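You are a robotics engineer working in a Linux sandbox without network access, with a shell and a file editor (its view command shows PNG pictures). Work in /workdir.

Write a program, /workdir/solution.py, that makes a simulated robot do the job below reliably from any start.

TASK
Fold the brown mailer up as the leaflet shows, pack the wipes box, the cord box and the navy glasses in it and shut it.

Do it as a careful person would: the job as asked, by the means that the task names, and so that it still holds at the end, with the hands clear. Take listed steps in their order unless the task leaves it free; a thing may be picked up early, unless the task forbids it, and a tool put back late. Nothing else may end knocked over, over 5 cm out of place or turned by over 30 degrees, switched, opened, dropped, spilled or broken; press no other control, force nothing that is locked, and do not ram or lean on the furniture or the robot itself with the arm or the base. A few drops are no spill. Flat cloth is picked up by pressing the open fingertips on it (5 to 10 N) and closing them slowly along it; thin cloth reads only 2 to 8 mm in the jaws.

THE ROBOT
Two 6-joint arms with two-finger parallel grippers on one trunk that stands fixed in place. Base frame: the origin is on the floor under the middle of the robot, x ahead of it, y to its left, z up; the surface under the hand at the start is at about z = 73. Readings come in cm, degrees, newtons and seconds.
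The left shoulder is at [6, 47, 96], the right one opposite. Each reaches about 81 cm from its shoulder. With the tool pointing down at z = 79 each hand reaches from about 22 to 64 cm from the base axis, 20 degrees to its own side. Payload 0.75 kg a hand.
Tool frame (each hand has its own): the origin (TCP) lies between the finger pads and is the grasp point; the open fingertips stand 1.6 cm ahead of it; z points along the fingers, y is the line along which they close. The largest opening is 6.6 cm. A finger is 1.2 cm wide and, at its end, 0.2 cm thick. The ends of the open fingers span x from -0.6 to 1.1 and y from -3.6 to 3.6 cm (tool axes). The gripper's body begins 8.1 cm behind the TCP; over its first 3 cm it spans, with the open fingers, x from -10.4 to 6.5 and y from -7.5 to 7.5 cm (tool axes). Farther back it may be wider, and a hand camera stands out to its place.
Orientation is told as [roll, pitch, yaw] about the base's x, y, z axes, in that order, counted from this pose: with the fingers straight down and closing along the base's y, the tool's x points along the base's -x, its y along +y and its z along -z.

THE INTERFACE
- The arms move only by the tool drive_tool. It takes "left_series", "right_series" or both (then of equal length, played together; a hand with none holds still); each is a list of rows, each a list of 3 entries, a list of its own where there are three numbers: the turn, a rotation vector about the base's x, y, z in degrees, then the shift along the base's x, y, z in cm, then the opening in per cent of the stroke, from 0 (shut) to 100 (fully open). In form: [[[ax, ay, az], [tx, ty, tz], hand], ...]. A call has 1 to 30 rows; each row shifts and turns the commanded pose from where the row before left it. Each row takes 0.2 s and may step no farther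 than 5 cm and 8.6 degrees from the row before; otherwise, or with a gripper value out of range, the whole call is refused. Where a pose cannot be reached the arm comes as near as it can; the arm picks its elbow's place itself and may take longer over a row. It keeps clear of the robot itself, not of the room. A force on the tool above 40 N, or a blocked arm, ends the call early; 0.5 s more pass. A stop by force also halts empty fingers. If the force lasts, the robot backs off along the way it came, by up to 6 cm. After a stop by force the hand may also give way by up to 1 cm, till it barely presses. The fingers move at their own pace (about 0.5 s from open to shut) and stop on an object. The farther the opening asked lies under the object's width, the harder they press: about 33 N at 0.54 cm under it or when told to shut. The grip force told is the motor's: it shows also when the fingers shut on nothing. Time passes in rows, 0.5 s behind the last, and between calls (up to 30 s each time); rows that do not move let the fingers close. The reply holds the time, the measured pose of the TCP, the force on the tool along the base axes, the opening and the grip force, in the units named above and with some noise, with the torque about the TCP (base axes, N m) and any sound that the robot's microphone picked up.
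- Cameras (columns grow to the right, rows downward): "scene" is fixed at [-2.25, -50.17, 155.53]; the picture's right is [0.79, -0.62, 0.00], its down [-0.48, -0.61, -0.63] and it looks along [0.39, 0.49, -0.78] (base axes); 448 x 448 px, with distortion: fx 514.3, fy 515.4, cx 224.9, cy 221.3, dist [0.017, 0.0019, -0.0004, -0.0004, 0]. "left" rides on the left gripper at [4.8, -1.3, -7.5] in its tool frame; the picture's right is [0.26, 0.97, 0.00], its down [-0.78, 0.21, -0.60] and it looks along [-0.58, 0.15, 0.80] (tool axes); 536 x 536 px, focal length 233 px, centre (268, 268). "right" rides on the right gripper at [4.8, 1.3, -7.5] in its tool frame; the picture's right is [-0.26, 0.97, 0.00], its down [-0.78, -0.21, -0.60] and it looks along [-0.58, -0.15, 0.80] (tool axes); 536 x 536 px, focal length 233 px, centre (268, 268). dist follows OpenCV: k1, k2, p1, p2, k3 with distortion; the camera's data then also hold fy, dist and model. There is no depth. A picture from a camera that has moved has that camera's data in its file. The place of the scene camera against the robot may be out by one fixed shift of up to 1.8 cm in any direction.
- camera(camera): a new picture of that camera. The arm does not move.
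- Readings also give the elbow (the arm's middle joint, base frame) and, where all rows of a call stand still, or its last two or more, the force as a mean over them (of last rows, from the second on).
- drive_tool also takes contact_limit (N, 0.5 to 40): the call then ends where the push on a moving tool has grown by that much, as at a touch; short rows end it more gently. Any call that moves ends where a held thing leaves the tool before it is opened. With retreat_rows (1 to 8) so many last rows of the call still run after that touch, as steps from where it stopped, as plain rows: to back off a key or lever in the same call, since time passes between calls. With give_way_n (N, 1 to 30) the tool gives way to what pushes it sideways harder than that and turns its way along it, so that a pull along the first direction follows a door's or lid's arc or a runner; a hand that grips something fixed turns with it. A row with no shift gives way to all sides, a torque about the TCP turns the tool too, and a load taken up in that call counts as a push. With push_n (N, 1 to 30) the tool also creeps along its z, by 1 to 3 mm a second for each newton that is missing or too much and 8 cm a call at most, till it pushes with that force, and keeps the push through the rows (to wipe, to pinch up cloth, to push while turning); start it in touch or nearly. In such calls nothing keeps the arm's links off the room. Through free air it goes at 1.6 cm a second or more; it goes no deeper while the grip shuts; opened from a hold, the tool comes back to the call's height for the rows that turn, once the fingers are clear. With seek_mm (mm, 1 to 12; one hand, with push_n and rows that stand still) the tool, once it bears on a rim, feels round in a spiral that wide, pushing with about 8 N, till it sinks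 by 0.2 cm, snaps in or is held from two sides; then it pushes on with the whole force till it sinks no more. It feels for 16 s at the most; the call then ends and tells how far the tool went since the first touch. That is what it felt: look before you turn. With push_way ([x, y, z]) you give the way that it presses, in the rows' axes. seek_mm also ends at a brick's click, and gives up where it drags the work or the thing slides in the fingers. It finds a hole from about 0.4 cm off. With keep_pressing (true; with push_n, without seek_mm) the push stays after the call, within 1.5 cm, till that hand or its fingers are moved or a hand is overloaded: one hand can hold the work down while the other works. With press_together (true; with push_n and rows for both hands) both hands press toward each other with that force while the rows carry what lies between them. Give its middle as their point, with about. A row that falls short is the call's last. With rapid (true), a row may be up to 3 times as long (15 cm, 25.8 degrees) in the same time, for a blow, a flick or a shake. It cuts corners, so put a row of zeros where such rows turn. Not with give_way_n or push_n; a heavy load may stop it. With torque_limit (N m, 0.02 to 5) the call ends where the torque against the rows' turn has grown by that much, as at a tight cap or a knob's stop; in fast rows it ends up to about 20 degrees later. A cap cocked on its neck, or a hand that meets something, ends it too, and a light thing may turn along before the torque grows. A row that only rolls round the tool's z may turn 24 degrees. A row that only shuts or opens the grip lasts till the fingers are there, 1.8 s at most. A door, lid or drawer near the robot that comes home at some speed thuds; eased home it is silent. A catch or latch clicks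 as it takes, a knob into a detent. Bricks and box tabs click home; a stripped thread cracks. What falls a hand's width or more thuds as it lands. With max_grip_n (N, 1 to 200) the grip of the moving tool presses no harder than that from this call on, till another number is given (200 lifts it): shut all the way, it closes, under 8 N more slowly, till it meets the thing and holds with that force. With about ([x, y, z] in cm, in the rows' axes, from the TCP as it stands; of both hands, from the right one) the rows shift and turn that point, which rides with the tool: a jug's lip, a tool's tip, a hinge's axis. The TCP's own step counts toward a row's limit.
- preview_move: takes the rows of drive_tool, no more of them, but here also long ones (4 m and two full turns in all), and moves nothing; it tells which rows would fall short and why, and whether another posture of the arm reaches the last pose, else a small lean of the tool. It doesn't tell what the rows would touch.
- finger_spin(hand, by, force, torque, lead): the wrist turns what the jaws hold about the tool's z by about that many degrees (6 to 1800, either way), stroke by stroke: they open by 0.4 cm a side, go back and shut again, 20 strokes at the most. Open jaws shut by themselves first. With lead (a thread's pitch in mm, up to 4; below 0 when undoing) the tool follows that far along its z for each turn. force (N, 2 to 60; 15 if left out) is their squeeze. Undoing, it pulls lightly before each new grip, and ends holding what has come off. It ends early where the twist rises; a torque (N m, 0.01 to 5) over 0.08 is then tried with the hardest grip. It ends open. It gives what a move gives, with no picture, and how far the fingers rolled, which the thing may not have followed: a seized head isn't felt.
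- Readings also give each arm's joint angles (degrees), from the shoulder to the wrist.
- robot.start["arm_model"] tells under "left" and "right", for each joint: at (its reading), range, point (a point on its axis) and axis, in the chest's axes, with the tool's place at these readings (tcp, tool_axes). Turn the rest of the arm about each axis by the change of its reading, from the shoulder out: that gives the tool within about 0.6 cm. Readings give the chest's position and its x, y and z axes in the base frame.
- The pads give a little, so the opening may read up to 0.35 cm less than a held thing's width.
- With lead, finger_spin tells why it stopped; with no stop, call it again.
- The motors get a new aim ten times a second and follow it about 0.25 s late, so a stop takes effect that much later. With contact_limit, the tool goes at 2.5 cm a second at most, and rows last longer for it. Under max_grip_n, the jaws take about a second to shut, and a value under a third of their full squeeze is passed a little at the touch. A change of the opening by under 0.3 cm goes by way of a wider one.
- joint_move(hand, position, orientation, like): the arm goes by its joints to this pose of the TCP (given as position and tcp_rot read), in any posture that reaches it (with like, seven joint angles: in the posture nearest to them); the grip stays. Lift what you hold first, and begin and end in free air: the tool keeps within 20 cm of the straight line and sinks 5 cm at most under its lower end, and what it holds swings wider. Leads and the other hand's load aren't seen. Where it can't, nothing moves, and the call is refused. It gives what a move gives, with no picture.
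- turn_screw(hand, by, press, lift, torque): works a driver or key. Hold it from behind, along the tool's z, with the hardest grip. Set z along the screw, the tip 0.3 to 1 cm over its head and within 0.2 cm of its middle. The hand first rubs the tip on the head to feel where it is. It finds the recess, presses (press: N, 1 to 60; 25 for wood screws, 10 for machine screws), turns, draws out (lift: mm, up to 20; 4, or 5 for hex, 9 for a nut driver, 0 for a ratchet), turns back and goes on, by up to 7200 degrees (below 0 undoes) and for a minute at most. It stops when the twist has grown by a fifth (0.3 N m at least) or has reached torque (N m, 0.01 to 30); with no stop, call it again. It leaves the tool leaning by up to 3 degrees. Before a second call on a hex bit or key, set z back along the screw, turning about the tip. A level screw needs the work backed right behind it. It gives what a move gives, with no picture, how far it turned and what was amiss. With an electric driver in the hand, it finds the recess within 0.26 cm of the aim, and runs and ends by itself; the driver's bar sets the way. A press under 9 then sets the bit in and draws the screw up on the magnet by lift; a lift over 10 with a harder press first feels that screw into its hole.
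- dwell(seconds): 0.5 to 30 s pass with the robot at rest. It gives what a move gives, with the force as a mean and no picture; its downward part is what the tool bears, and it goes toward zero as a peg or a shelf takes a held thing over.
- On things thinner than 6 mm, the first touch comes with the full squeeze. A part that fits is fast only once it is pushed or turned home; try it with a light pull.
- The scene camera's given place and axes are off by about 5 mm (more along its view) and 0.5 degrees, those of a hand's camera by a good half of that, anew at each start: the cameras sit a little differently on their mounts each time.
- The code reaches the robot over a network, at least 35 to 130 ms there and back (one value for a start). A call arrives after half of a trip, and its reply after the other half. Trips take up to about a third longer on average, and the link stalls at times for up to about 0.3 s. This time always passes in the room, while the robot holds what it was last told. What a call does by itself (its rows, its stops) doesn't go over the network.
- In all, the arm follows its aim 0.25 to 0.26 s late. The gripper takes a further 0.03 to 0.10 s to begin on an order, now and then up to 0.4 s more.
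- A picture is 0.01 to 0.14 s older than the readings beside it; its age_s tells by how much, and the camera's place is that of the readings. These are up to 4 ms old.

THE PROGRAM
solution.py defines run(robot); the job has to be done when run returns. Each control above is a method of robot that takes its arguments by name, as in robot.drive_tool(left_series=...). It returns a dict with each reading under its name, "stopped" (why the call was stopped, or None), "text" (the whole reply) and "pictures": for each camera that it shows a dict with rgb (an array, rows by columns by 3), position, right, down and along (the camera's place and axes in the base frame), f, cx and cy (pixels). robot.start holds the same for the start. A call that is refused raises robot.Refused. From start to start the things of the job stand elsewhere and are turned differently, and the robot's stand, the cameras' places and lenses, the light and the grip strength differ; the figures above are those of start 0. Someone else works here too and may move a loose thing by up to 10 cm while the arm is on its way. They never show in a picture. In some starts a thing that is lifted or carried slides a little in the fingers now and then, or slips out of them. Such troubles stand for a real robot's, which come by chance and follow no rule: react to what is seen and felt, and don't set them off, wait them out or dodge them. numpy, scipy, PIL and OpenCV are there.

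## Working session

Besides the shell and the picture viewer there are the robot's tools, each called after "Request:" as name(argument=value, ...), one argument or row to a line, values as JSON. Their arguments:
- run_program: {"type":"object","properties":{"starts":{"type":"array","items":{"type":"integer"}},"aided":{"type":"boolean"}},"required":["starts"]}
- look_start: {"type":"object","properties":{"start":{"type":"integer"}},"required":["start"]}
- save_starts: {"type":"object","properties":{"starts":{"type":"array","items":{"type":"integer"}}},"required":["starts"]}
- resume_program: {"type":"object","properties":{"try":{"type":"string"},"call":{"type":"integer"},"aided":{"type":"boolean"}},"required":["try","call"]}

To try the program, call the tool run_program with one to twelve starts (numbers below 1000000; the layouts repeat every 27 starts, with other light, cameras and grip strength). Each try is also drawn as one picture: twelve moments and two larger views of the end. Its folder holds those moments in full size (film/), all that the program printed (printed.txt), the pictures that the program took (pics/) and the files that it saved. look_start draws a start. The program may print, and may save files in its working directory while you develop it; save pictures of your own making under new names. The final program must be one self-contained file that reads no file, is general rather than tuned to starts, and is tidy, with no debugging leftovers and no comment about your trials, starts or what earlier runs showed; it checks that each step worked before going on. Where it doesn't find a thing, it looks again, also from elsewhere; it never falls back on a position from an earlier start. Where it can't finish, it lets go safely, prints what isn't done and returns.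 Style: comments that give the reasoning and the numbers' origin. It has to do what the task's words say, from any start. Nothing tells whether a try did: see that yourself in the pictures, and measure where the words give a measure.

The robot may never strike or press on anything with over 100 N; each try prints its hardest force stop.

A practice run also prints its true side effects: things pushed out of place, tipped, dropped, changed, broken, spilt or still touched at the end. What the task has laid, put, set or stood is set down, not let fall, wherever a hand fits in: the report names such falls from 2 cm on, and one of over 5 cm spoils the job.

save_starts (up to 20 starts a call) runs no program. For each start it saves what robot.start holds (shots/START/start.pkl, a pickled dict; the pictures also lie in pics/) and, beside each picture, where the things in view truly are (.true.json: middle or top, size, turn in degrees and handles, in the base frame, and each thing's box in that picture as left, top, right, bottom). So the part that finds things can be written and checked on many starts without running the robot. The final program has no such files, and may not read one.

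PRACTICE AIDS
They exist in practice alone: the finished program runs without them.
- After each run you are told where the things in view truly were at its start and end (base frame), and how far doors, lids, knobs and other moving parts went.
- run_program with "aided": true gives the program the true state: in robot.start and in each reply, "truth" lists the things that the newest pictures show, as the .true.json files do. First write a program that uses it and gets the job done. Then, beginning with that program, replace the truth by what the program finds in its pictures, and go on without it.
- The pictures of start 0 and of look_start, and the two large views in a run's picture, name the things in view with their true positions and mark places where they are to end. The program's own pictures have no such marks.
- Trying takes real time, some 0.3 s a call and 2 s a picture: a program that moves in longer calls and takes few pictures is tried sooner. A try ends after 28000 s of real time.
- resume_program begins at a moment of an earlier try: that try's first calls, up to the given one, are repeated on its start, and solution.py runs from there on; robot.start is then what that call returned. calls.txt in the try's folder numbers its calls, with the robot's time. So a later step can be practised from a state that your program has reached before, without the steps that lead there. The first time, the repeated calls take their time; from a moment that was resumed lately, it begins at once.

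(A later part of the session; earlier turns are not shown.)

Request:
run_program(
  starts=[0,3,6,11,19,24],
  aided=true,
)

```text
start 0: the program ran to its end; ended at 523 s after 273 calls; force stops 0; side effects: none; picture: runs/069_start0/film.png
truly, at the start (base frame, cm): brown mailer middle [28.3, -6.7, 73.1], turned -79.0 degrees; wipes box middle [59.6, -16.7, 73.8], turned 110.0 degrees; brown mailer inside top [28.7, -6.6, 73.3], turned -79.0 degrees; cord box middle [47.1, 19.2, 73.8], turned -152.0 degrees; navy glasses middle [34.8, -34.4, 74.3], turned 35.0 degrees; brown mailer left back ear middle [34.1, 6.4, 73.1], turned to 0.0 degrees (shut 90.0, open 0.0); brown mailer left lid wing middle [42.4, 7.2, 73.1], turned to 0.0 degrees (shut 90.0, open 0.0); brown mailer left outer wall middle [25.9, 6.1, 73.1], turned to -0.0 degrees (shut 90.0, open 0.0); brown mailer left wall top middle [25.2, 9.5, 73.1], turned to -0.0 degrees (shut 90.0, open 0.0); brown mailer left inner wall middle [24.6, 12.9, 73.1], turned to -0.0 degrees (shut 90.0, open 0.0); brown mailer back wall middle [36.5, -5.1, 73.1], turned to -0.0 degrees (shut 90.0, open 0.0); brown mailer lid middle [44.5, -3.6, 73.1], turned to -0.0 degrees (shut 90.0, open 0.0); navy glasses right temple middle [33.9, -34.0, 73.8], turned to 87.6 degrees (shut 88.0, open 0.0); brown mailer left front ear middle [18.1, 3.3, 73.1], turned to -0.0 degrees (shut 90.0, open 0.0); navy glasses left temple middle [34.7, -33.4, 73.2], turned to 85.0 degrees (shut 85.0, open 0.0); brown mailer tuck flap middle [52.1, -2.1, 73.1], turned to -0.0 degrees (shut 90.0, open 0.0)
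truly, at the end (base frame, cm): brown mailer middle [35.6, 1.0, 73.1], turned -80.0 degrees; wipes box middle [59.6, -16.7, 73.8], turned 110.0 degrees; brown mailer inside top [36.0, 1.1, 73.3], turned -80.0 degrees; cord box middle [60.4, 19.9, 73.8], turned -92.0 degrees; navy glasses middle [34.8, -34.4, 74.3], turned 35.0 degrees; brown mailer right lid wing middle [48.2, -7.9, 82.8], turned to 0.1 degrees (shut 90.0, open 0.0); brown mailer left lid wing middle [44.1, 13.8, 82.8], turned to 1.3 degrees (shut 90.0, open 0.0); brown mailer right back ear middle [41.7, -8.2, 76.8], turned to 74.3 degrees (shut 90.0, open 0.0); brown mailer left back ear middle [38.0, 11.5, 76.8], turned to 79.0 degrees (shut 90.0, open 0.0); brown mailer right front ear middle [33.9, -9.2, 76.5], turned to 84.6 degrees (shut 90.0, open 0.0); brown mailer right inner wall middle [39.2, -18.6, 73.2], turned to 0.4 degrees (shut 90.0, open 0.0); brown mailer right wall top middle [38.6, -15.2, 73.2], turned to -0.4 degrees (shut 90.0, open 0.0); brown mailer left inner wall middle [32.0, 20.5, 73.2], turned to -0.0 degrees (shut 90.0, open 0.0); brown mailer left wall top middle [32.6, 17.2, 73.2], turned to 0.3 degrees (shut 90.0, open 0.0); brown mailer right outer wall middle [37.9, -11.8, 73.2], turned to 0.1 degrees (shut 90.0, open 0.0); brown mailer left front ear middle [26.6, 10.8, 75.9], turned to -36.4 degrees (shut 90.0, open 0.0)
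truly, parts that move: brown mailer left back ear turns from 90 (shut) to 0 (open) degrees: 0 at the start, -30.3 to 155.9 on the way, 79 at the end; brown mailer left lid wing turns from 90 (shut) to 0 (open) degrees: 0 at the start, 0 to 7.8 on the way, 1.3 at the end; brown mailer left outer wall turns from 90 (shut) to 0 (open) degrees: -0 at the start, -0.1 to 3 on the way, -0 at the end; brown mailer left wall top turns from 90 (shut) to 0 (open) degrees: -0 at the start, -0 to 0.5 on the way, 0.3 at the end; brown mailer left inner wall turns from 90 (shut) to 0 (open) degrees: -0 at the start, -0 to -0 on the way, -0 at the end; brown mailer back wall turns from 90 (shut) to 0 (open) degrees: -0 at the start, -0 to 150.1 on the way, 67 at the end; brown mailer lid turns from 90 (shut) to 0 (open) degrees: -0 at the start, -19.1 to 41.2 on the way, -16.5 at the end; navy glasses right temple turns from 88 (shut) to 0 (open) degrees: 87.6 at the start, 87.6 to 87.6 on the way, 87.6 at the end
ABORT could not fold ear 523s real 771s; ! fold_ear(1, 'front') 1 ! fold_ear(1, 'front') 2 ! fold_ear(1, 'front') 3 !

start 3: the program ran to its end; ended at 555 s after 294 calls; force stops 1, the hardest at 41 N; side effects: order box is still touched; picture: runs/069_start3/film.png
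truly, at the start (base frame, cm): brown mailer middle [27.5, -12.6, 73.1], turned -57.0 degrees; wipes box middle [51.7, -40.2, 73.8], turned -166.0 degrees; brown mailer inside top [27.8, -12.4, 73.3], turned -57.0 degrees; navy glasses middle [34.6, -40.8, 74.3], turned -25.0 degrees; brown mailer left back ear middle [28.0, 1.7, 73.1], turned to 0.0 degrees (shut 90.0, open 0.0); brown mailer left outer wall middle [20.4, -1.7, 73.1], turned to -0.0 degrees (shut 90.0, open 0.0); brown mailer back wall middle [34.5, -8.1, 73.1], turned to -0.0 degrees (shut 90.0, open 0.0); brown mailer left lid wing middle [35.3, 5.5, 73.1], turned to 0.0 degrees (shut 90.0, open 0.0); brown mailer left wall top middle [18.5, 1.2, 73.1], turned to -0.0 degrees (shut 90.0, open 0.0); brown mailer lid middle [41.3, -3.7, 73.1], turned to -0.0 degrees (shut 90.0, open 0.0); brown mailer left inner wall middle [16.7, 4.1, 73.1], turned to -0.0 degrees (shut 90.0, open 0.0); brown mailer front wall middle [20.5, -17.1, 73.1], turned to 0.0 degrees (shut 90.0, open 0.0); navy glasses right temple middle [34.5, -39.8, 73.8], turned to 87.6 degrees (shut 88.0, open 0.0); brown mailer tuck flap middle [47.8, 0.5, 73.1], turned to -0.0 degrees (shut 90.0, open 0.0); navy glasses left temple middle [35.4, -40.2, 73.2], turned to 85.0 degrees (shut 85.0, open 0.0); brown mailer right back ear middle [40.7, -18.1, 73.1], turned to 0.0 degrees (shut 90.0, open 0.0)
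truly, at the end (base frame, cm): brown mailer middle [37.6, -3.1, 73.1], turned -100.0 degrees; wipes box middle [51.7, -40.2, 73.8], turned -166.0 degrees; brown mailer inside top [38.0, -3.2, 73.3], turned -100.0 degrees; navy glasses middle [34.6, -40.8, 74.3], turned -25.0 degrees; brown mailer front wall middle [32.2, -2.1, 76.3], turned to 83.3 degrees (shut 90.0, open 0.0); brown mailer left front ear middle [36.1, 7.1, 76.4], turned to 83.2 degrees (shut 90.0, open 0.0); brown mailer back wall middle [43.5, -4.1, 76.2], turned to 75.7 degrees (shut 90.0, open 0.0); brown mailer left back ear middle [43.1, 6.2, 76.6], turned to 74.2 degrees (shut 90.0, open 0.0); brown mailer left outer wall middle [39.9, 9.7, 73.2], turned to 0.1 degrees (shut 90.0, open 0.0); brown mailer lid middle [46.7, -4.7, 83.6], turned to -16.0 degrees (shut 90.0, open 0.0); brown mailer right front ear middle [32.7, -12.1, 76.4], turned to 83.8 degrees (shut 90.0, open 0.0); brown mailer right back ear middle [39.6, -13.5, 76.6], turned to 78.4 degrees (shut 90.0, open 0.0); brown mailer left lid wing middle [48.6, 6.2, 83.6], turned to -0.0 degrees (shut 90.0, open 0.0); brown mailer right lid wing middle [44.8, -15.5, 83.6], turned to 0.9 degrees (shut 90.0, open 0.0); brown mailer left inner wall middle [41.1, 16.5, 73.2], turned to 0.7 degrees (shut 90.0, open 0.0); brown mailer right outer wall middle [35.4, -15.9, 73.1], turned to 0.0 degrees (shut 90.0, open 0.0)
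truly, parts that move: brown mailer left back ear turns from 90 (shut) to 0 (open) degrees: 0 at the start, -10.3 to 146.7 on the way, 74.2 at the end; brown mailer left outer wall turns from 90 (shut) to 0 (open) degrees: -0 at the start, -0.1 to 3.9 on the way, 0.1 at the end; brown mailer back wall turns from 90 (shut) to 0 (open) degrees: -0 at the start, -0 to 147.9 on the way, 75.7 at the end; brown mailer left lid wing turns from 90 (shut) to 0 (open) degrees: 0 at the start, 0 to 0.3 on the way, -0 at the end; brown mailer left wall top turns from 90 (shut) to 0 (open) degrees: -0 at the start, -1.1 to 0.6 on the way, -0.7 at the end; brown mailer lid turns from 90 (shut) to 0 (open) degrees: -0 at the start, -18.7 to 41.7 on the way, -16 at the end; brown mailer left inner wall turns from 90 (shut) to 0 (open) degrees: -0 at the start, -0 to 1.2 on the way, 0.7 at the end; brown mailer front wall turns from 90 (shut) to 0 (open) degrees: 0 at the start, 0 to 148.1 on the way, 83.3 at the end
ABORT could not right wall 555s real 837s; drag(31.5, -3) 1 ! ! crease_back(-1,) 1 right_wall(-1, 'back') 1 right_wall(-1, 'back') 2 right_wall(-1, 'back') 3

start 6: the program ran to its end; ended at 533 s after 282 calls; force stops 0; side effects: none; picture: runs/069_start6/film.png
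truly, at the start (base frame, cm): brown mailer middle [33.1, 7.9, 73.1], turned -111.0 degrees; wipes box middle [52.9, -18.6, 73.8], turned 24.0 degrees; brown mailer inside top [33.5, 7.7, 73.3], turned -111.0 degrees; cord box middle [54.8, 22.9, 73.8], turned 107.0 degrees; navy glasses middle [29.0, -20.0, 74.3], turned 15.0 degrees; brown mailer left outer wall middle [37.8, 20.0, 73.1], turned to -0.0 degrees (shut 90.0, open 0.0); brown mailer left back ear middle [44.9, 15.9, 73.1], turned to 0.0 degrees (shut 90.0, open 0.0); brown mailer left wall top middle [39.0, 23.2, 73.1], turned to -0.0 degrees (shut 90.0, open 0.0); brown mailer back wall middle [40.8, 4.9, 73.1], turned to -0.0 degrees (shut 90.0, open 0.0); brown mailer left front ear middle [29.7, 21.8, 73.1], turned to -0.0 degrees (shut 90.0, open 0.0); brown mailer left inner wall middle [40.2, 26.4, 73.1], turned to -0.0 degrees (shut 90.0, open 0.0); brown mailer left lid wing middle [52.4, 12.2, 73.1], turned to 0.0 degrees (shut 90.0, open 0.0); navy glasses right temple middle [28.3, -19.2, 73.8], turned to 87.6 degrees (shut 88.0, open 0.0); brown mailer front wall middle [25.4, 10.8, 73.1], turned to 0.0 degrees (shut 90.0, open 0.0); navy glasses left temple middle [29.2, -19.0, 73.2], turned to 85.0 degrees (shut 85.0, open 0.0); brown mailer right inner wall middle [25.9, -10.7, 73.1], turned to -0.0 degrees (shut 90.0, open 0.0)
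truly, at the end (base frame, cm): brown mailer middle [35.4, -1.6, 73.2], turned -98.0 degrees; wipes box middle [52.9, -18.6, 73.8], turned 24.0 degrees; brown mailer inside top [35.8, -1.7, 73.3], turned -98.0 degrees; cord box middle [54.8, 22.9, 73.8], turned 107.0 degrees; navy glasses middle [61.1, -24.6, 74.3], turned 13.0 degrees; brown mailer right lid wing middle [44.6, -14.0, 82.8], turned to 1.3 degrees (shut 90.0, open 0.0); brown mailer left lid wing middle [47.7, 7.8, 82.8], turned to 0.3 degrees (shut 90.0, open 0.0); brown mailer right back ear middle [38.3, -12.0, 76.8], turned to 78.6 degrees (shut 90.0, open 0.0); brown mailer left back ear middle [41.1, 7.8, 76.8], turned to 75.2 degrees (shut 90.0, open 0.0); brown mailer left front ear middle [33.3, 8.5, 76.5], turned to 85.5 degrees (shut 90.0, open 0.0); brown mailer left inner wall middle [38.2, 18.1, 73.2], turned to 0.8 degrees (shut 90.0, open 0.0); brown mailer right inner wall middle [32.6, -21.3, 73.2], turned to -0.0 degrees (shut 90.0, open 0.0); brown mailer left wall top middle [37.7, 14.7, 73.2], turned to -0.8 degrees (shut 90.0, open 0.0); brown mailer right wall top middle [33.1, -17.9, 73.2], turned to 0.4 degrees (shut 90.0, open 0.0); brown mailer right front ear middle [26.9, -11.8, 75.9], turned to -35.6 degrees (shut 90.0, open 0.0); brown mailer left outer wall middle [37.2, 11.3, 73.2], turned to 0.1 degrees (shut 90.0, open 0.0)
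truly, parts that move: brown mailer left outer wall turns from 90 (shut) to 0 (open) degrees: -0 at the start, -0.1 to 3.4 on the way, 0.1 at the end; brown mailer left back ear turns from 90 (shut) to 0 (open) degrees: 0 at the start, -11.9 to 149.7 on the way, 75.2 at the end; brown mailer left wall top turns from 90 (shut) to 0 (open) degrees: -0 at the start, -1.1 to 0.6 on the way, -0.8 at the end; brown mailer back wall turns from 90 (shut) to 0 (open) degrees: -0 at the start, -0 to 149.6 on the way, 66.4 at the end; brown mailer left front ear turns from 90 (shut) to 0 (open) degrees: -0 at the start, -76.3 to 165.6 on the way, 85.5 at the end; brown mailer left inner wall turns from 90 (shut) to 0 (open) degrees: -0 at the start, -0 to 1.3 on the way, 0.8 at the end; brown mailer left lid wing turns from 90 (shut) to 0 (open) degrees: 0 at the start, 0 to 6.7 on the way, 0.3 at the end; navy glasses right temple turns from 88 (shut) to 0 (open) degrees: 87.6 at the start, 87.6 to 87.7 on the way, 87.7 at the end
ABORT could not fold ear 533s real 744s; drag(31.5, -1) 1 ! fold_ear(-1, 'front') 1 ! fold_ear(-1, 'front') 2 ! fold_ear(-1, 'front') 3 !

start 11: the program ran to its end; ended at 496 s after 262 calls; force stops 0; side effects: none; picture: runs/069_start11/film.png
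truly, at the start (base frame, cm): brown mailer middle [33.2, -4.8, 73.1], turned -96.0 degrees; wipes box middle [50.6, -30.5, 73.8], turned 26.0 degrees; brown mailer inside top [33.6, -4.8, 73.3], turned -96.0 degrees; cord box middle [65.1, 10.6, 73.8], turned 89.0 degrees; navy glasses middle [34.5, -35.0, 74.3], turned 31.0 degrees; navy glasses right temple middle [33.6, -34.5, 73.8], turned to 87.6 degrees (shut 88.0, open 0.0); navy glasses left temple middle [34.4, -34.0, 73.2], turned to 85.0 degrees (shut 85.0, open 0.0); brown mailer left outer wall middle [34.6, 8.2, 73.1], turned to -0.0 degrees (shut 90.0, open 0.0); brown mailer left back ear middle [42.6, 6.1, 73.1], turned to 0.0 degrees (shut 90.0, open 0.0); brown mailer left wall top middle [34.9, 11.6, 73.1], turned to -0.0 degrees (shut 90.0, open 0.0); brown mailer back wall middle [41.5, -5.6, 73.1], turned to -0.0 degrees (shut 90.0, open 0.0); brown mailer left front ear middle [26.3, 7.8, 73.1], turned to -0.0 degrees (shut 90.0, open 0.0); brown mailer front wall middle [25.0, -3.9, 73.1], turned to -0.0 degrees (shut 90.0, open 0.0); brown mailer left inner wall middle [35.3, 15.0, 73.1], turned to -0.0 degrees (shut 90.0, open 0.0); brown mailer right inner wall middle [31.2, -24.6, 73.1], turned to -0.0 degrees (shut 90.0, open 0.0); sun stick middle [31.3, -51.5, 74.2], turned -94.0 degrees
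truly, at the end (base frame, cm): brown mailer middle [36.5, 2.7, 73.1], turned -80.0 degrees; wipes box middle [50.6, -30.5, 73.8], turned 26.0 degrees; brown mailer inside top [36.9, 2.7, 73.3], turned -80.0 degrees; cord box middle [65.1, 10.6, 73.8], turned 89.0 degrees; navy glasses middle [34.5, -35.0, 74.3], turned 31.0 degrees; brown mailer left lid wing middle [45.1, 15.3, 82.9], turned to 1.3 degrees (shut 90.0, open 0.0); brown mailer right lid wing middle [48.8, -6.4, 82.9], turned to 0.1 degrees (shut 90.0, open 0.0); brown mailer right back ear middle [42.4, -6.6, 76.7], turned to 72.2 degrees (shut 90.0, open 0.0); brown mailer left back ear middle [39.0, 13.2, 76.8], turned to 78.3 degrees (shut 90.0, open 0.0); brown mailer right front ear middle [34.7, -7.5, 76.5], turned to 84.3 degrees (shut 90.0, open 0.0); brown mailer right inner wall middle [39.9, -16.9, 73.2], turned to 0.7 degrees (shut 90.0, open 0.0); brown mailer right wall top middle [39.3, -13.6, 73.2], turned to -0.7 degrees (shut 90.0, open 0.0); brown mailer left inner wall middle [33.2, 22.3, 73.2], turned to -0.1 degrees (shut 90.0, open 0.0); brown mailer left wall top middle [33.8, 18.9, 73.2], turned to 0.4 degrees (shut 90.0, open 0.0); brown mailer left front ear middle [27.7, 12.6, 75.9], turned to -38.7 degrees (shut 90.0, open 0.0); brown mailer right outer wall middle [38.7, -10.1, 73.2], turned to 0.1 degrees (shut 90.0, open 0.0)
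truly, parts that move: navy glasses right temple turns from 88 (shut) to 0 (open) degrees: 87.6 at the start, 87.6 to 87.6 on the way, 87.6 at the end; navy glasses left temple turns from 85 (shut) to 0 (open) degrees: 85 at the start, 85 to 85 on the way, 85 at the end; brown mailer left outer wall turns from 90 (shut) to 0 (open) degrees: -0 at the start, -0.1 to 3.2 on the way, 0 at the end; brown mailer left back ear turns from 90 (shut) to 0 (open) degrees: 0 at the start, -29.2 to 155.1 on the way, 78.3 at the end; brown mailer left wall top turns from 90 (shut) to 0 (open) degrees: -0 at the start, -0 to 0.7 on the way, 0.4 at the end; brown mailer back wall turns from 90 (shut) to 0 (open) degrees: -0 at the start, -0 to 149.7 on the way, 68 at the end; brown mailer left front ear turns from 90 (shut) to 0 (open) degrees: -0 at the start, -78.9 to 0.1 on the way, -38.7 at the end; brown mailer front wall turns from 90 (shut) to 0 (open) degrees: -0 at the start, -0 to 161.8 on the way, 79.9 at the end
ABORT could not fold ear 496s real 746s; raise_front(1,) 1 ! fold_ear(1, 'front') 1 ! fold_ear(1, 'front') 2 ! fold_ear(1, 'front') 3 !

start 19: the program ran to its end; ended at 521 s after 279 calls; force stops 0; side effects: none; picture: runs/069_start19/film.png
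truly, at the start (base frame, cm): brown mailer middle [36.2, 0.2, 73.1], turned -59.0 degrees; wipes box middle [62.2, -20.8, 73.8], turned -98.0 degrees; brown mailer inside top [36.5, 0.4, 73.3], turned -59.0 degrees; cord box middle [53.9, 32.4, 73.8], turned -155.0 degrees; navy glasses middle [40.0, -29.0, 74.3], turned 27.0 degrees; brown mailer right front ear middle [35.3, -14.1, 73.1], turned to -0.0 degrees (shut 90.0, open 0.0); brown mailer left outer wall middle [29.5, 11.3, 73.1], turned to -0.0 degrees (shut 90.0, open 0.0); brown mailer left back ear middle [37.1, 14.5, 73.1], turned to 0.0 degrees (shut 90.0, open 0.0); brown mailer left wall top middle [27.7, 14.3, 73.1], turned to -0.0 degrees (shut 90.0, open 0.0); brown mailer front wall middle [29.1, -4.1, 73.1], turned to 0.0 degrees (shut 90.0, open 0.0); brown mailer right outer wall middle [42.9, -10.9, 73.1], turned to -0.0 degrees (shut 90.0, open 0.0); brown mailer right wall top middle [44.7, -13.9, 73.1], turned to -0.0 degrees (shut 90.0, open 0.0); brown mailer back wall middle [43.3, 4.5, 73.1], turned to -0.0 degrees (shut 90.0, open 0.0); brown mailer left front ear middle [23.1, 6.0, 73.1], turned to -0.0 degrees (shut 90.0, open 0.0); brown mailer left inner wall middle [25.9, 17.2, 73.1], turned to -0.0 degrees (shut 90.0, open 0.0); navy glasses right temple middle [39.2, -28.5, 73.8], turned to 87.6 degrees (shut 88.0, open 0.0)
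truly, at the end (base frame, cm): brown mailer middle [35.2, 1.5, 73.1], turned -82.0 degrees; wipes box middle [62.2, -20.8, 73.8], turned -98.0 degrees; brown mailer inside top [35.6, 1.6, 73.3], turned -82.0 degrees; cord box middle [53.9, 32.4, 73.8], turned -155.0 degrees; navy glasses middle [40.0, -29.0, 74.3], turned 27.0 degrees; brown mailer right lid wing middle [47.2, -7.9, 82.9], turned to 0.1 degrees (shut 90.0, open 0.0); brown mailer left lid wing middle [44.1, 13.9, 83.0], turned to 1.3 degrees (shut 90.0, open 0.0); brown mailer right back ear middle [40.8, -7.8, 76.8], turned to 76.1 degrees (shut 90.0, open 0.0); brown mailer left back ear middle [38.0, 11.9, 76.8], turned to 79.3 degrees (shut 90.0, open 0.0); brown mailer right front ear middle [33.1, -8.6, 76.5], turned to 84.7 degrees (shut 90.0, open 0.0); brown mailer right inner wall middle [37.9, -18.2, 73.2], turned to 0.7 degrees (shut 90.0, open 0.0); brown mailer left inner wall middle [32.4, 21.2, 73.2], turned to -0.0 degrees (shut 90.0, open 0.0); brown mailer right wall top middle [37.5, -14.8, 73.2], turned to 0.2 degrees (shut 90.0, open 0.0); brown mailer left wall top middle [32.9, 17.9, 73.2], turned to 0.4 degrees (shut 90.0, open 0.0); brown mailer left front ear middle [26.6, 11.7, 75.9], turned to -38.7 degrees (shut 90.0, open 0.0); brown mailer right outer wall middle [37.0, -11.3, 73.2], turned to 0.0 degrees (shut 90.0, open 0.0)
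truly, parts that move: brown mailer right front ear turns from 90 (shut) to 0 (open) degrees: -0 at the start, -78.8 to 163.9 on the way, 84.7 at the end; brown mailer left outer wall turns from 90 (shut) to 0 (open) degrees: -0 at the start, -0.1 to 3.5 on the way, 0.1 at the end; brown mailer left back ear turns from 90 (shut) to 0 (open) degrees: 0 at the start, -30.8 to 157.1 on the way, 79.3 at the end; brown mailer left wall top turns from 90 (shut) to 0 (open) degrees: -0 at the start, -0 to 0.6 on the way, 0.4 at the end; brown mailer front wall turns from 90 (shut) to 0 (open) degrees: 0 at the start, 0 to 161.7 on the way, 79.9 at the end; brown mailer right outer wall turns from 90 (shut) to 0 (open) degrees: -0 at the start, -0.1 to 4.1 on the way, 0 at the end; brown mailer right wall top turns from 90 (shut) to 0 (open) degrees: -0 at the start, -1.1 to 0.5 on the way, 0.2 at the end; brown mailer back wall turns from 90 (shut) to 0 (open) degrees: -0 at the start, -0 to 150.1 on the way, 68.1 at the end
ABORT could not fold ear 521s real 743s; drag(31.5, 1) 1 raise_front(1,) 1 ! fold_ear(1, 'front') 1 ! fold_ear(1, 'front') 2 ! fold_ear(1, 'front') 3 !

start 24: the program ran to its end; ended at 615 s after 320 calls; force stops 0; side effects: none; picture: runs/069_start24/film.png
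truly, at the start (base frame, cm): brown mailer middle [24.7, 6.8, 73.1], turned -90.0 degrees; wipes box middle [51.3, -16.0, 73.8], turned 146.0 degrees; brown mailer inside top [25.1, 6.8, 73.3], turned -90.0 degrees; cord box middle [42.2, 28.0, 73.8], turned -29.0 degrees; navy glasses middle [37.7, -18.1, 74.3], turned 19.0 degrees; brown mailer left lid wing middle [41.2, 17.7, 73.1], turned to 0.0 degrees (shut 90.0, open 0.0); brown mailer left back ear middle [32.9, 18.5, 73.1], turned to 0.0 degrees (shut 90.0, open 0.0); brown mailer lid middle [41.2, 6.7, 73.1], turned to -0.0 degrees (shut 90.0, open 0.0); brown mailer back wall middle [33.0, 6.7, 73.1], turned to -0.0 degrees (shut 90.0, open 0.0); brown mailer left outer wall middle [24.8, 19.8, 73.1], turned to -0.0 degrees (shut 90.0, open 0.0); brown mailer left wall top middle [24.8, 23.3, 73.1], turned to -0.0 degrees (shut 90.0, open 0.0); brown mailer tuck flap middle [48.9, 6.6, 73.1], turned to -0.0 degrees (shut 90.0, open 0.0); navy glasses right temple middle [36.9, -17.5, 73.8], turned to 87.6 degrees (shut 88.0, open 0.0); brown mailer left inner wall middle [24.8, 26.7, 73.1], turned to -0.0 degrees (shut 90.0, open 0.0); navy glasses left temple middle [37.8, -17.2, 73.2], turned to 85.0 degrees (shut 85.0, open 0.0); brown mailer right inner wall middle [24.6, -13.1, 73.1], turned to -0.0 degrees (shut 90.0, open 0.0)
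truly, at the end (base frame, cm): brown mailer middle [36.0, 4.7, 73.1], turned -73.0 degrees; wipes box middle [51.4, -16.0, 73.8], turned 146.0 degrees; brown mailer inside top [36.4, 4.8, 73.3], turned -73.0 degrees; cord box middle [43.6, 32.7, 73.8], turned -30.0 degrees; navy glasses middle [26.8, -26.6, 74.3], turned -26.0 degrees; brown mailer right lid wing middle [49.5, -2.8, 82.8], turned to 0.1 degrees (shut 90.0, open 0.0); brown mailer left lid wing middle [43.2, 18.3, 82.8], turned to 1.3 degrees (shut 90.0, open 0.0); brown mailer right back ear middle [43.0, -3.6, 76.8], turned to 77.5 degrees (shut 90.0, open 0.0); brown mailer left back ear middle [37.3, 15.4, 76.8], turned to 79.6 degrees (shut 90.0, open 0.0); brown mailer right front ear middle [35.4, -5.6, 76.5], turned to 85.3 degrees (shut 90.0, open 0.0); brown mailer right inner wall middle [41.6, -14.4, 73.3], turned to 0.7 degrees (shut 90.0, open 0.0); brown mailer right wall top middle [40.7, -11.1, 73.2], turned to 1.0 degrees (shut 90.0, open 0.0); brown mailer left inner wall middle [30.3, 23.8, 73.2], turned to -0.0 degrees (shut 90.0, open 0.0); brown mailer left wall top middle [31.3, 20.5, 73.2], turned to 0.4 degrees (shut 90.0, open 0.0); brown mailer left front ear middle [26.0, 13.5, 75.9], turned to -38.7 degrees (shut 90.0, open 0.0); brown mailer right outer wall middle [39.7, -7.8, 73.2], turned to 0.0 degrees (shut 90.0, open 0.0)
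truly, parts that move: brown mailer left lid wing turns from 90 (shut) to 0 (open) degrees: 0 at the start, 0 to 6.4 on the way, 1.3 at the end; brown mailer left back ear turns from 90 (shut) to 0 (open) degrees: 0 at the start, -25.9 to 156.9 on the way, 79.6 at the end; brown mailer lid turns from 90 (shut) to 0 (open) degrees: -0 at the start, -18.1 to 43.2 on the way, -15.4 at the end; brown mailer back wall turns from 90 (shut) to 0 (open) degrees: -0 at the start, -0 to 148.4 on the way, 66.2 at the end; brown mailer left outer wall turns from 90 (shut) to 0 (open) degrees: -0 at the start, -0 to 3.3 on the way, 0.1 at the end; brown mailer left wall top turns from 90 (shut) to 0 (open) degrees: -0 at the start, -0 to 0.6 on the way, 0.4 at the end; brown mailer tuck flap turns from 90 (shut) to 0 (open) degrees: -0 at the start, -0.9 to 1.6 on the way, -0.8 at the end; navy glasses right temple turns from 88 (shut) to 0 (open) degrees: 87.6 at the start, 87.6 to 87.7 on the way, 87.6 at the end
ABORT could not fold ear 615s real 894s; drag(31.5, 3) 1 raise_front(1,) 1 fold_ear(-1, 'front') 1 ! fold_ear(1, 'front') 1 ! fold_ear(1, 'front') 2 ! fold_ear(1, 'front') 3 !
```

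```bash
cd /workdir; ./r 69_11 tip_blank 75 190
```

```text
95 == tip_blank(1,) 0 t160 |
98 held: r p[-7.1 -0.2 0.6] e[-0.1 0.2 0.2] F[-2 -6 24] g0.0 | b=24
103 pinched: l p[8.2 6. 17.8] e[0.3 0.3 -0.1] F[4 0 -1] g0.19 | f=4 b=56 l=30 tilt4
104 tipped: l p[5.5 6. 23.8] e[0.3 0.3 -1. ] F[2 1 -5] g0.19 r p[-7.1 -0.2 0.6] e[-0.1 0.2 0.2] F[-3 -6 28] g0.0 | M(36.7,1.2,-0.1) f=37 b=34 l=16 t=2 oL=3 oR=4 tilt37
106 off: | M(37.7,1.2,-0.3) f=10 b=27 tilt10
110 held: r p[2.5 -1.1 0.6] e[0. 0.2 0.2] F[-1 -2 24] g0.0 | M(37.6,0.9,0.1) b=25 oL=0 oR=0
117 == raise_front(1,) 0 t199 |
121 50: l p[-6.2 4.5 4.7] e[-0.4 -0.2 -0. ] F[-5 1 -1] g6.6 | f=46
122 163: l p[2.5 4.7 3.4] e[-0.3 -0.2 0. ] F[-8 4 28] g6.48 | f=160 feL=-72 feR=-72
129 look: | f=81 feL=-35 feR=-35
129 == raise_front(1,) 1 t232 |
134 50: l p[-2.1 4.8 6.5] e[0.6 0.1 0.2] F[-2 1 0] g6.6 | f=92
135 163: l p[2.3 5.2 3.1] e[-0.5 0.3 -0.2] F[-9 6 28] g6.55 | f=162 feL=-79 feR=-79
142 look: | f=88 feL=-39 feR=-39
142 == crease_back(1,) 0 t262 |
145 held: r p[0. -16.7 1.1] e[0. 0.1 0.2] F[-4 -3 26] g6.58 |
150 140: l p[-9.8 6.5 9.1] e[-0.2 0. -0.1] F[1 -1 0] g0.0 r p[0. -16.7 1.1] e[0.1 0.1 0.2] F[-3 -4 27] g6.58 | l=28
156 look: | b=64 l=17
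156 == press_back(1,) 0 t293 |
158 141: l p[1.5 5.5 3.8] e[0.3 0. -0.1] F[3 1 10] g0.0 | b=138 beL=-2 wL=1 beR=-2
161 162: l p[0.7 5.6 3. ] e[0.6 0.1 0.8] F[6 3 29] g0.0 r p[-10. -6.4 9.3] e[-0.1 -0. -0.1] F[0 1 1] g0.0 | M(37.4,1.0,0.7) b=150 l=-19 t=-1 beL=-29
162 lid off: l p[0.9 5.4 3.9] e[-0.3 -0.1 -0.1] F[1 0 1] g0.0 | M(36.8,0.9,0.7) b=135 beL=-12
169 look: | M(35.6,1.5,8.5) b=84 l=-16 beR=-12
169 == fold_ear(-1, 'back') 0 t322 |
171 held: l p[-0. 3.3 0.4] e[0.1 0.1 0.1] F[-2 2 21] g0.0 |
175 160: r p[3.9 -7. 2.6] e[0.1 -0.1 0. ] F[-3 -1 1] g0.0 | b=69 beR=144
181 look: | beR=72
181 == fold_ear(-1, 'front') 0 t349 |
185 160: r p[-3.6 -6.9 2.4] e[0. -0. 0.] F[5 0 -2] g0.0 | f=80 feR=164
191 look: | feR=84
191 == fold_ear(1, 'back') 0 t371 |
194 held: r p[-0.1 -3.1 0.5] e[0. 0.1 0.2] F[-1 -3 26] g0.0 |
198 160: l p[4.5 6.9 2.8] e[0.1 0. -0. ] F[-3 3 1] g0.0 | b=66 beL=155
204 look: | beL=78
204 == fold_ear(1, 'front') 0 t403 |
  # 205 ["left hand out of reach, approached as far as the arm can: row 23 (row 23: the arm would meet the robot's body; short by 0.5 cm and 3.0 degrees)"]
205 !! an arm was stopped t408 l p[-9.4 16.3 7. ] e[0. 0. 0.] F[1 0 1] g0.0 r p[-0.2 -3.1 0.5] e[0. 0.1 0.2] F[-2 -5 27] g0.0 |
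215 look: | M(35.8,1.6,8.8)
215 == fold_ear(1, 'front') 1 t421 |
217 held: r p[-0.2 -3. 0.5] e[0. 0.2 0.2] F[-2 -3 25] g0.0 | M(35.8,1.7,8.5)
  # 220 ["left hand out of reach, approached as far as the arm can: row 21 (row 21: the arm would meet the robot's body; short by 0.4 cm and 2.0 degrees)"]
220 !! an arm was stopped t433 l p[-9.5 16. 6.9] e[0. 0. 0.] F[1 0 1] g0.0 r p[-0.2 -3.2 0.5] e[0. 0.2 0.2] F[-5 -6 28] g0.0 |
230 == fold_ear(1, 'front') 2 t445 |
233 held: r p[-0.2 -2.9 0.5] e[-0. 0.3 0.2] F[-1 -3 25] g0.0 | M(35.9,1.9,8.8)
  # 236 ["left hand out of reach, approached as far as the arm can: row 21 (row 21: the arm would meet the robot's body; short by 0.4 cm and 3.0 degrees)"]
236 !! an arm was stopped t458 l p[-9.4 16.2 7. ] e[0. 0. 0.] F[0 0 0] g0.0 r p[-0.2 -3. 0.5] e[-0. 0.3 0.2] F[0 -2 26] g0.0 |
246 == fold_ear(1, 'front') 3 t471 |
249 held: r p[-0.1 -2.9 0.5] e[0.1 0.3 0.2] F[0 -1 22] g0.0 | M(35.9,2.1,8.8)
  # 252 ["left hand out of reach, approached as far as the arm can: row 21 (row 21: the arm would meet the robot's body; short by 0.4 cm and 2.0 degrees)"]
252 !! an arm was stopped t484 l p[-9.4 16.2 7. ] e[0. 0. 0.] F[1 -1 1] g0.0 r p[-0.1 -3.1 0.5] e[0.1 0.3 0.2] F[-1 -3 25] g0.0 |
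262 ABORT could not fold ear: |
```

```bash
cd /workdir && ./r 69_3 'raise_front' 100 170 | grep -v held
```

```text
151 == raise_front(-1,) 0 t269 |
155 50: r p[-5.9 -4.6 4.9] e[-0.1 0.1 0.1] F[-6 -2 -2] g6.5 | f=49
  # 156 ['stopped in row 20 (right hand): the force on the tool passed its limit at 41 N (the readings are from after the stop); the commanded pose is now the measured on
156 !! an arm was stopped t287 l p[2.8 1.1 0.4] e[0. 0. 0.] F[0 0 21] g0.0 r p[2.3 -4.8 4.4] e[0. 0. 0.] F[-16 -12 36] g6.41 | f=148 feL=-33 feR=-33
167 look: | M(41.1,-1.6,6.7) f=84 feL=-13 feR=-13 tilt12
167 == crease_back(-1,) 0 t307 | tilt12
172 !! an arm was stopped t317 l p[0.1 16.8 0.9] e[-0. -0.1 -0. ] F[-3 5 27] g6.61 r p[21. -10.3 7.5] e[0.2 -0.1 0.4] F[-7 -2 2] g0.0 |
182 == crease_back(-1,) 1 t328 |
190 140: l p[-0.1 16.8 0.9] e[-0.1 0. -0. ] F[-4 4 25] g6.61 r p[-9.7 -6.6 8.7] e[0.3 -0.1 0.1] F[1 -1 6] g0.0 | l=30 t=3
196 look: | b=66 l=18 t=2
196 == press_back(-1,) 0 t355 |
198 141: r p[1.7 -5.7 3.9] e[0.5 -0.2 -0. ] F[3 -1 8] g0.0 | b=138 beL=-2 beR=-2
201 162: l p[-10. 6.4 9.2] e[-0.1 0.1 -0.2] F[0 0 1] g0.0 r p[0.7 -5.8 3.1] e[0.6 -0.3 0.9] F[8 0 24] g0.0 | M(40.3,-2.2,7.8) b=148 l=-19 t=-1 beR=-25
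202 lid off: r p[1.1 -5.8 3.3] e[-0.1 -0.3 -0.6] F[-1 -2 5] g0.0 | b=142 beR=-16
209 look: | M(38.8,-2.9,-2.3) b=83 l=-15 beL=-10 beR=-10
209 == fold_ear(1, 'back') 0 t386 |
216 160: l p[4.1 7. 3. ] e[0.3 0.1 0.4] F[-3 2 2] g0.0 | b=68 beL=147
222 look: | beL=74
222 == fold_ear(1, 'front') 0 t414 |
225 160: l p[-4.2 6.8 2.5] e[-0.4 -0.1 -0. ] F[2 0 0] g0.0 | f=68 feL=162
231 look: | feL=83
231 == fold_ear(-1, 'back') 0 t436 |
238 160: r p[4.5 -7. 2.6] e[0.1 -0.1 -0.2] F[-1 -2 2] g0.0 | beR=154
244 look: | beR=78
244 == fold_ear(-1, 'front') 0 t469 |
247 160: r p[-4.7 -6.8 2.9] e[-0.3 0.1 0.1] F[2 0 2] g0.0 | f=65 feR=164
253 look: | feR=84
253 == right_wall(-1, 'front') 0 t492 |
256 pushed: r p[-5.8 -8.4 2.8] e[-0.2 -0.3 -0.3] F[-5 -3 -2] g0.0 | f=93
262 look: | f=84
262 == right_wall(-1, 'back') 0 t506 |
264 pushed: r p[5.5 -8.6 2.5] e[-0.1 -0.4 -0.6] F[6 -1 -5] g0.0 | M(38.6,-3.0,-3.9) b=93
270 look: | b=79
270 == right_wall(-1, 'back') 1 t517 |
272 pushed: r p[5.5 -8.7 2.7] e[0.1 -0.5 -0.5] F[6 -1 -3] g0.0 | M(38.4,-3.1,-5.3) b=93
278 look: | b=78
278 == right_wall(-1, 'back') 2 t530 |
280 pushed: r p[5.1 -8.9 2.7] e[-0. -0.7 -0.4] F[7 1 -4] g0.0 | M(38.0,-3.2,-7.7) b=93
286 look: | b=76
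286 == right_wall(-1, 'back') 3 t542 |
288 pushed: r p[5.1 -8.9 2.6] e[0.2 -0.7 -0.5] F[9 -2 -4] g0.0 | M(37.6,-3.3,-10.0) b=93
294 look: | b=76
294 ABORT could not right wall: |
```

```bash
cd /workdir && for s in 0 6 19 24; do echo $s; grep -A2 -E ' 16[23]:' runs/069_start$s/rep.txt | grep -v == | cut -c1-170; done; ./r 69_24 "fold_ear(-1, 'front') 0" 8;  ./r 69_6 . 16; grep -h 'route risk' runs/069*/rep.txt
```

```text
0
141 163: l p[2.8 4.8 3.3] e[-0. -0.2 -0. ] F[-5 1 24] g6.48 | f=161 feL=-76 feR=-76
148 look: | f=84 feL=-37 feR=-37
--
168 162: l p[0.7 5.6 2.8] e[0.6 0.1 0.6] F[7 3 34] g0.0 r p[-10. -6.4 9.4] e[-0.1 -0.1 -0. ] F[1 1 1] g0.0 | M(37.1,0.6,1.9) b=150 l=-19 t=-1 beL=-30
169 lid off: l p[1.1 5.5 3.9] e[-0.1 -0. -0. ] F[-2 3 2] g0.0 | M(36.6,0.5,2.2) b=132 beL=-13
176 look: | M(35.4,0.9,10.3) b=84 l=-16 beR=-13
6
149 163: r p[2.9 -4.9 3.4] e[0. 0.1 0. ] F[-9 -6 27] g6.54 | f=161 feL=-76 feR=-76
156 look: | f=82 feL=-36 feR=-36
--
177 162: l p[-10. 6.5 9.1] e[-0.1 0.1 -0.2] F[0 0 1] g0.0 r p[0.7 -5.7 3. ] e[0.6 -0.2 0.8] F[6 -2 31] g0.0 | M(37.3,-1.2,-1.7) b=150 l=-19 beR=-29
178 lid off: r p[0.8 -5.6 3.7] e[-0.5 -0.1 -0.3] F[0 -1 1] g0.0 | M(36.8,-1.2,-1.7) b=137 beR=-12
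185 look: | M(35.9,-1.4,-7.8) b=83 l=-16 beL=-12
19
140 163: l p[2.3 4.6 3.3] e[-0.5 -0.4 0. ] F[-10 4 28] g6.48 | f=160 feL=-73 feR=-73
147 look: | f=82 feL=-35 feR=-35
--
152 163: l p[2.2 5.2 3.2] e[-0.6 0.3 -0.2] F[-9 6 27] g6.52 | f=162 feL=-79 feR=-79
159 look: | f=88 feL=-39 feR=-39
--
180 162: l p[0.6 5.7 2.9] e[0.5 0.2 0.7] F[6 3 35] g0.0 r p[-10.1 -6.7 9.2] e[-0.3 -0.4 -0.2] F[1 0 1] g0.0 | M(37.0,1.2,-1.5) f=86 b=150 l=-18 beL=-31
181 lid off: l p[1.1 5.6 3.6] e[-0.1 0.1 -0.4] F[-1 2 2] g0.0 | b=139 beL=-14
188 look: | M(35.4,1.6,7.7) b=84 l=-16 beR=-13
24
168 163: l p[2.4 4.8 3.1] e[-0.4 -0.2 -0.2] F[-10 5 29] g6.4 | M(37.5,3.2,-1.3) f=160 feL=-74 feR=-74
175 look: | f=82 feL=-35 feR=-35
--
180 163: l p[2.3 5.3 3.1] e[-0.5 0.3 -0.2] F[-9 3 25] g6.48 | f=162 feL=-79 feR=-79
187 look: | f=89 feL=-39 feR=-39
--
208 162: l p[0.5 6. 2.8] e[0.4 0.5 0.6] F[6 3 31] g0.0 r p[-9.8 -6.2 9.4] e[0. 0.2 -0. ] F[0 0 1] g0.0 | M(36.6,3.5,-2.5) b=148 l=-18 beL=-26
209 lid off: l p[0.9 5.7 4. ] e[-0.3 0.2 0.1] F[-1 1 1] g0.0 | M(35.6,3.3,-1.7) b=123 beL=-10
216 look: | M(34.1,3.8,7.5) b=83 l=-15 beR=-10
229 == fold_ear(-1, 'front') 0 t430 |
233 160: r p[-4.3 -6.9 2. ] e[-0.7 -0. -0.4] F[1 -2 -2] g0.0 | M(35.6,4.8,16.7) f=97 feR=18
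240 look: | f=89 feR=5
240 == fold_ear(-1, 'front') 1 t455 |
243 160: r p[-3.9 -7.2 2.1] e[-0.1 -0.4 -0.3] F[4 0 -2] g0.0 | f=80 feR=164
  route risk 6 right
250 look: | feR=85
250 == fold_ear(1, 'back') 0 t483 |
cal 13 13
25 calibrated: | M(33.6,8.0,-20.8)
37 spot (-1, 1) cost 1.2: |
37 == move_aside('navy glasses') 0 t49 |
  39 navy glasses at [ 29.6 -19.8] 14 err [-0.04  0.09] -1
39 aside Place(foot=([62., -24., 73.]), yaw=14): |
  41 navy glasses at [ 29.8 -19.8] 16 err [0.16 0.09] 1
45 grip: r p[3.7 -29.4 0.9] e[-0.1 -0.2 0. ] F[0 1 -1] g4.5 |
47 set: r p[35.2 -22. 1. ] e[-0.1 -0.3 0.1] F[-2 -2 5] g4.5 |
  50 navy glasses at [ 61.8 -24.4] 14 err [ 0.04 -0.04] 1
50 == drag(31.5, -1) 0 t74 |
53 dragged: l p[3.9 4.7 0.3] e[-0.5 -0.2 -0.2] F[3 2 5] g0.0 r p[13.1 -17.7 0.4] e[0.2 -0.2 -0.1] F[-1 4 9] g0.0 | M(31.3,0.0,-2.5)
55 made up: l p[4.2 4.5 0.3] e[-1.2 -0.8 -0.2] F[-9 6 19] g0.0 r p[13.2 -17.8 0.4] e[0.7 -0.7 -0.1] F[-5 -11 24] g0.0 |
63 look: | M(31.2,-0.1,-1.8)
63 == drag(31.5, -1) 1 t97 |
67 dragged: l p[7.9 11.8 0.3] e[-0. 0.5 -0.2] F[-3 8 14] g0.0 r p[8.3 -12.2 0.4] e[-0.4 0.4 -0.1] F[-6 1 13] g0.0 | M(31.4,-0.5,-1.6)
  route risk 7 left
  route risk 7 left
  route risk 7 left
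  route risk 7 left
  route risk 6 right
  route risk 26 left
  route risk 20 left
  route risk 18 left
  route risk 18 left
```

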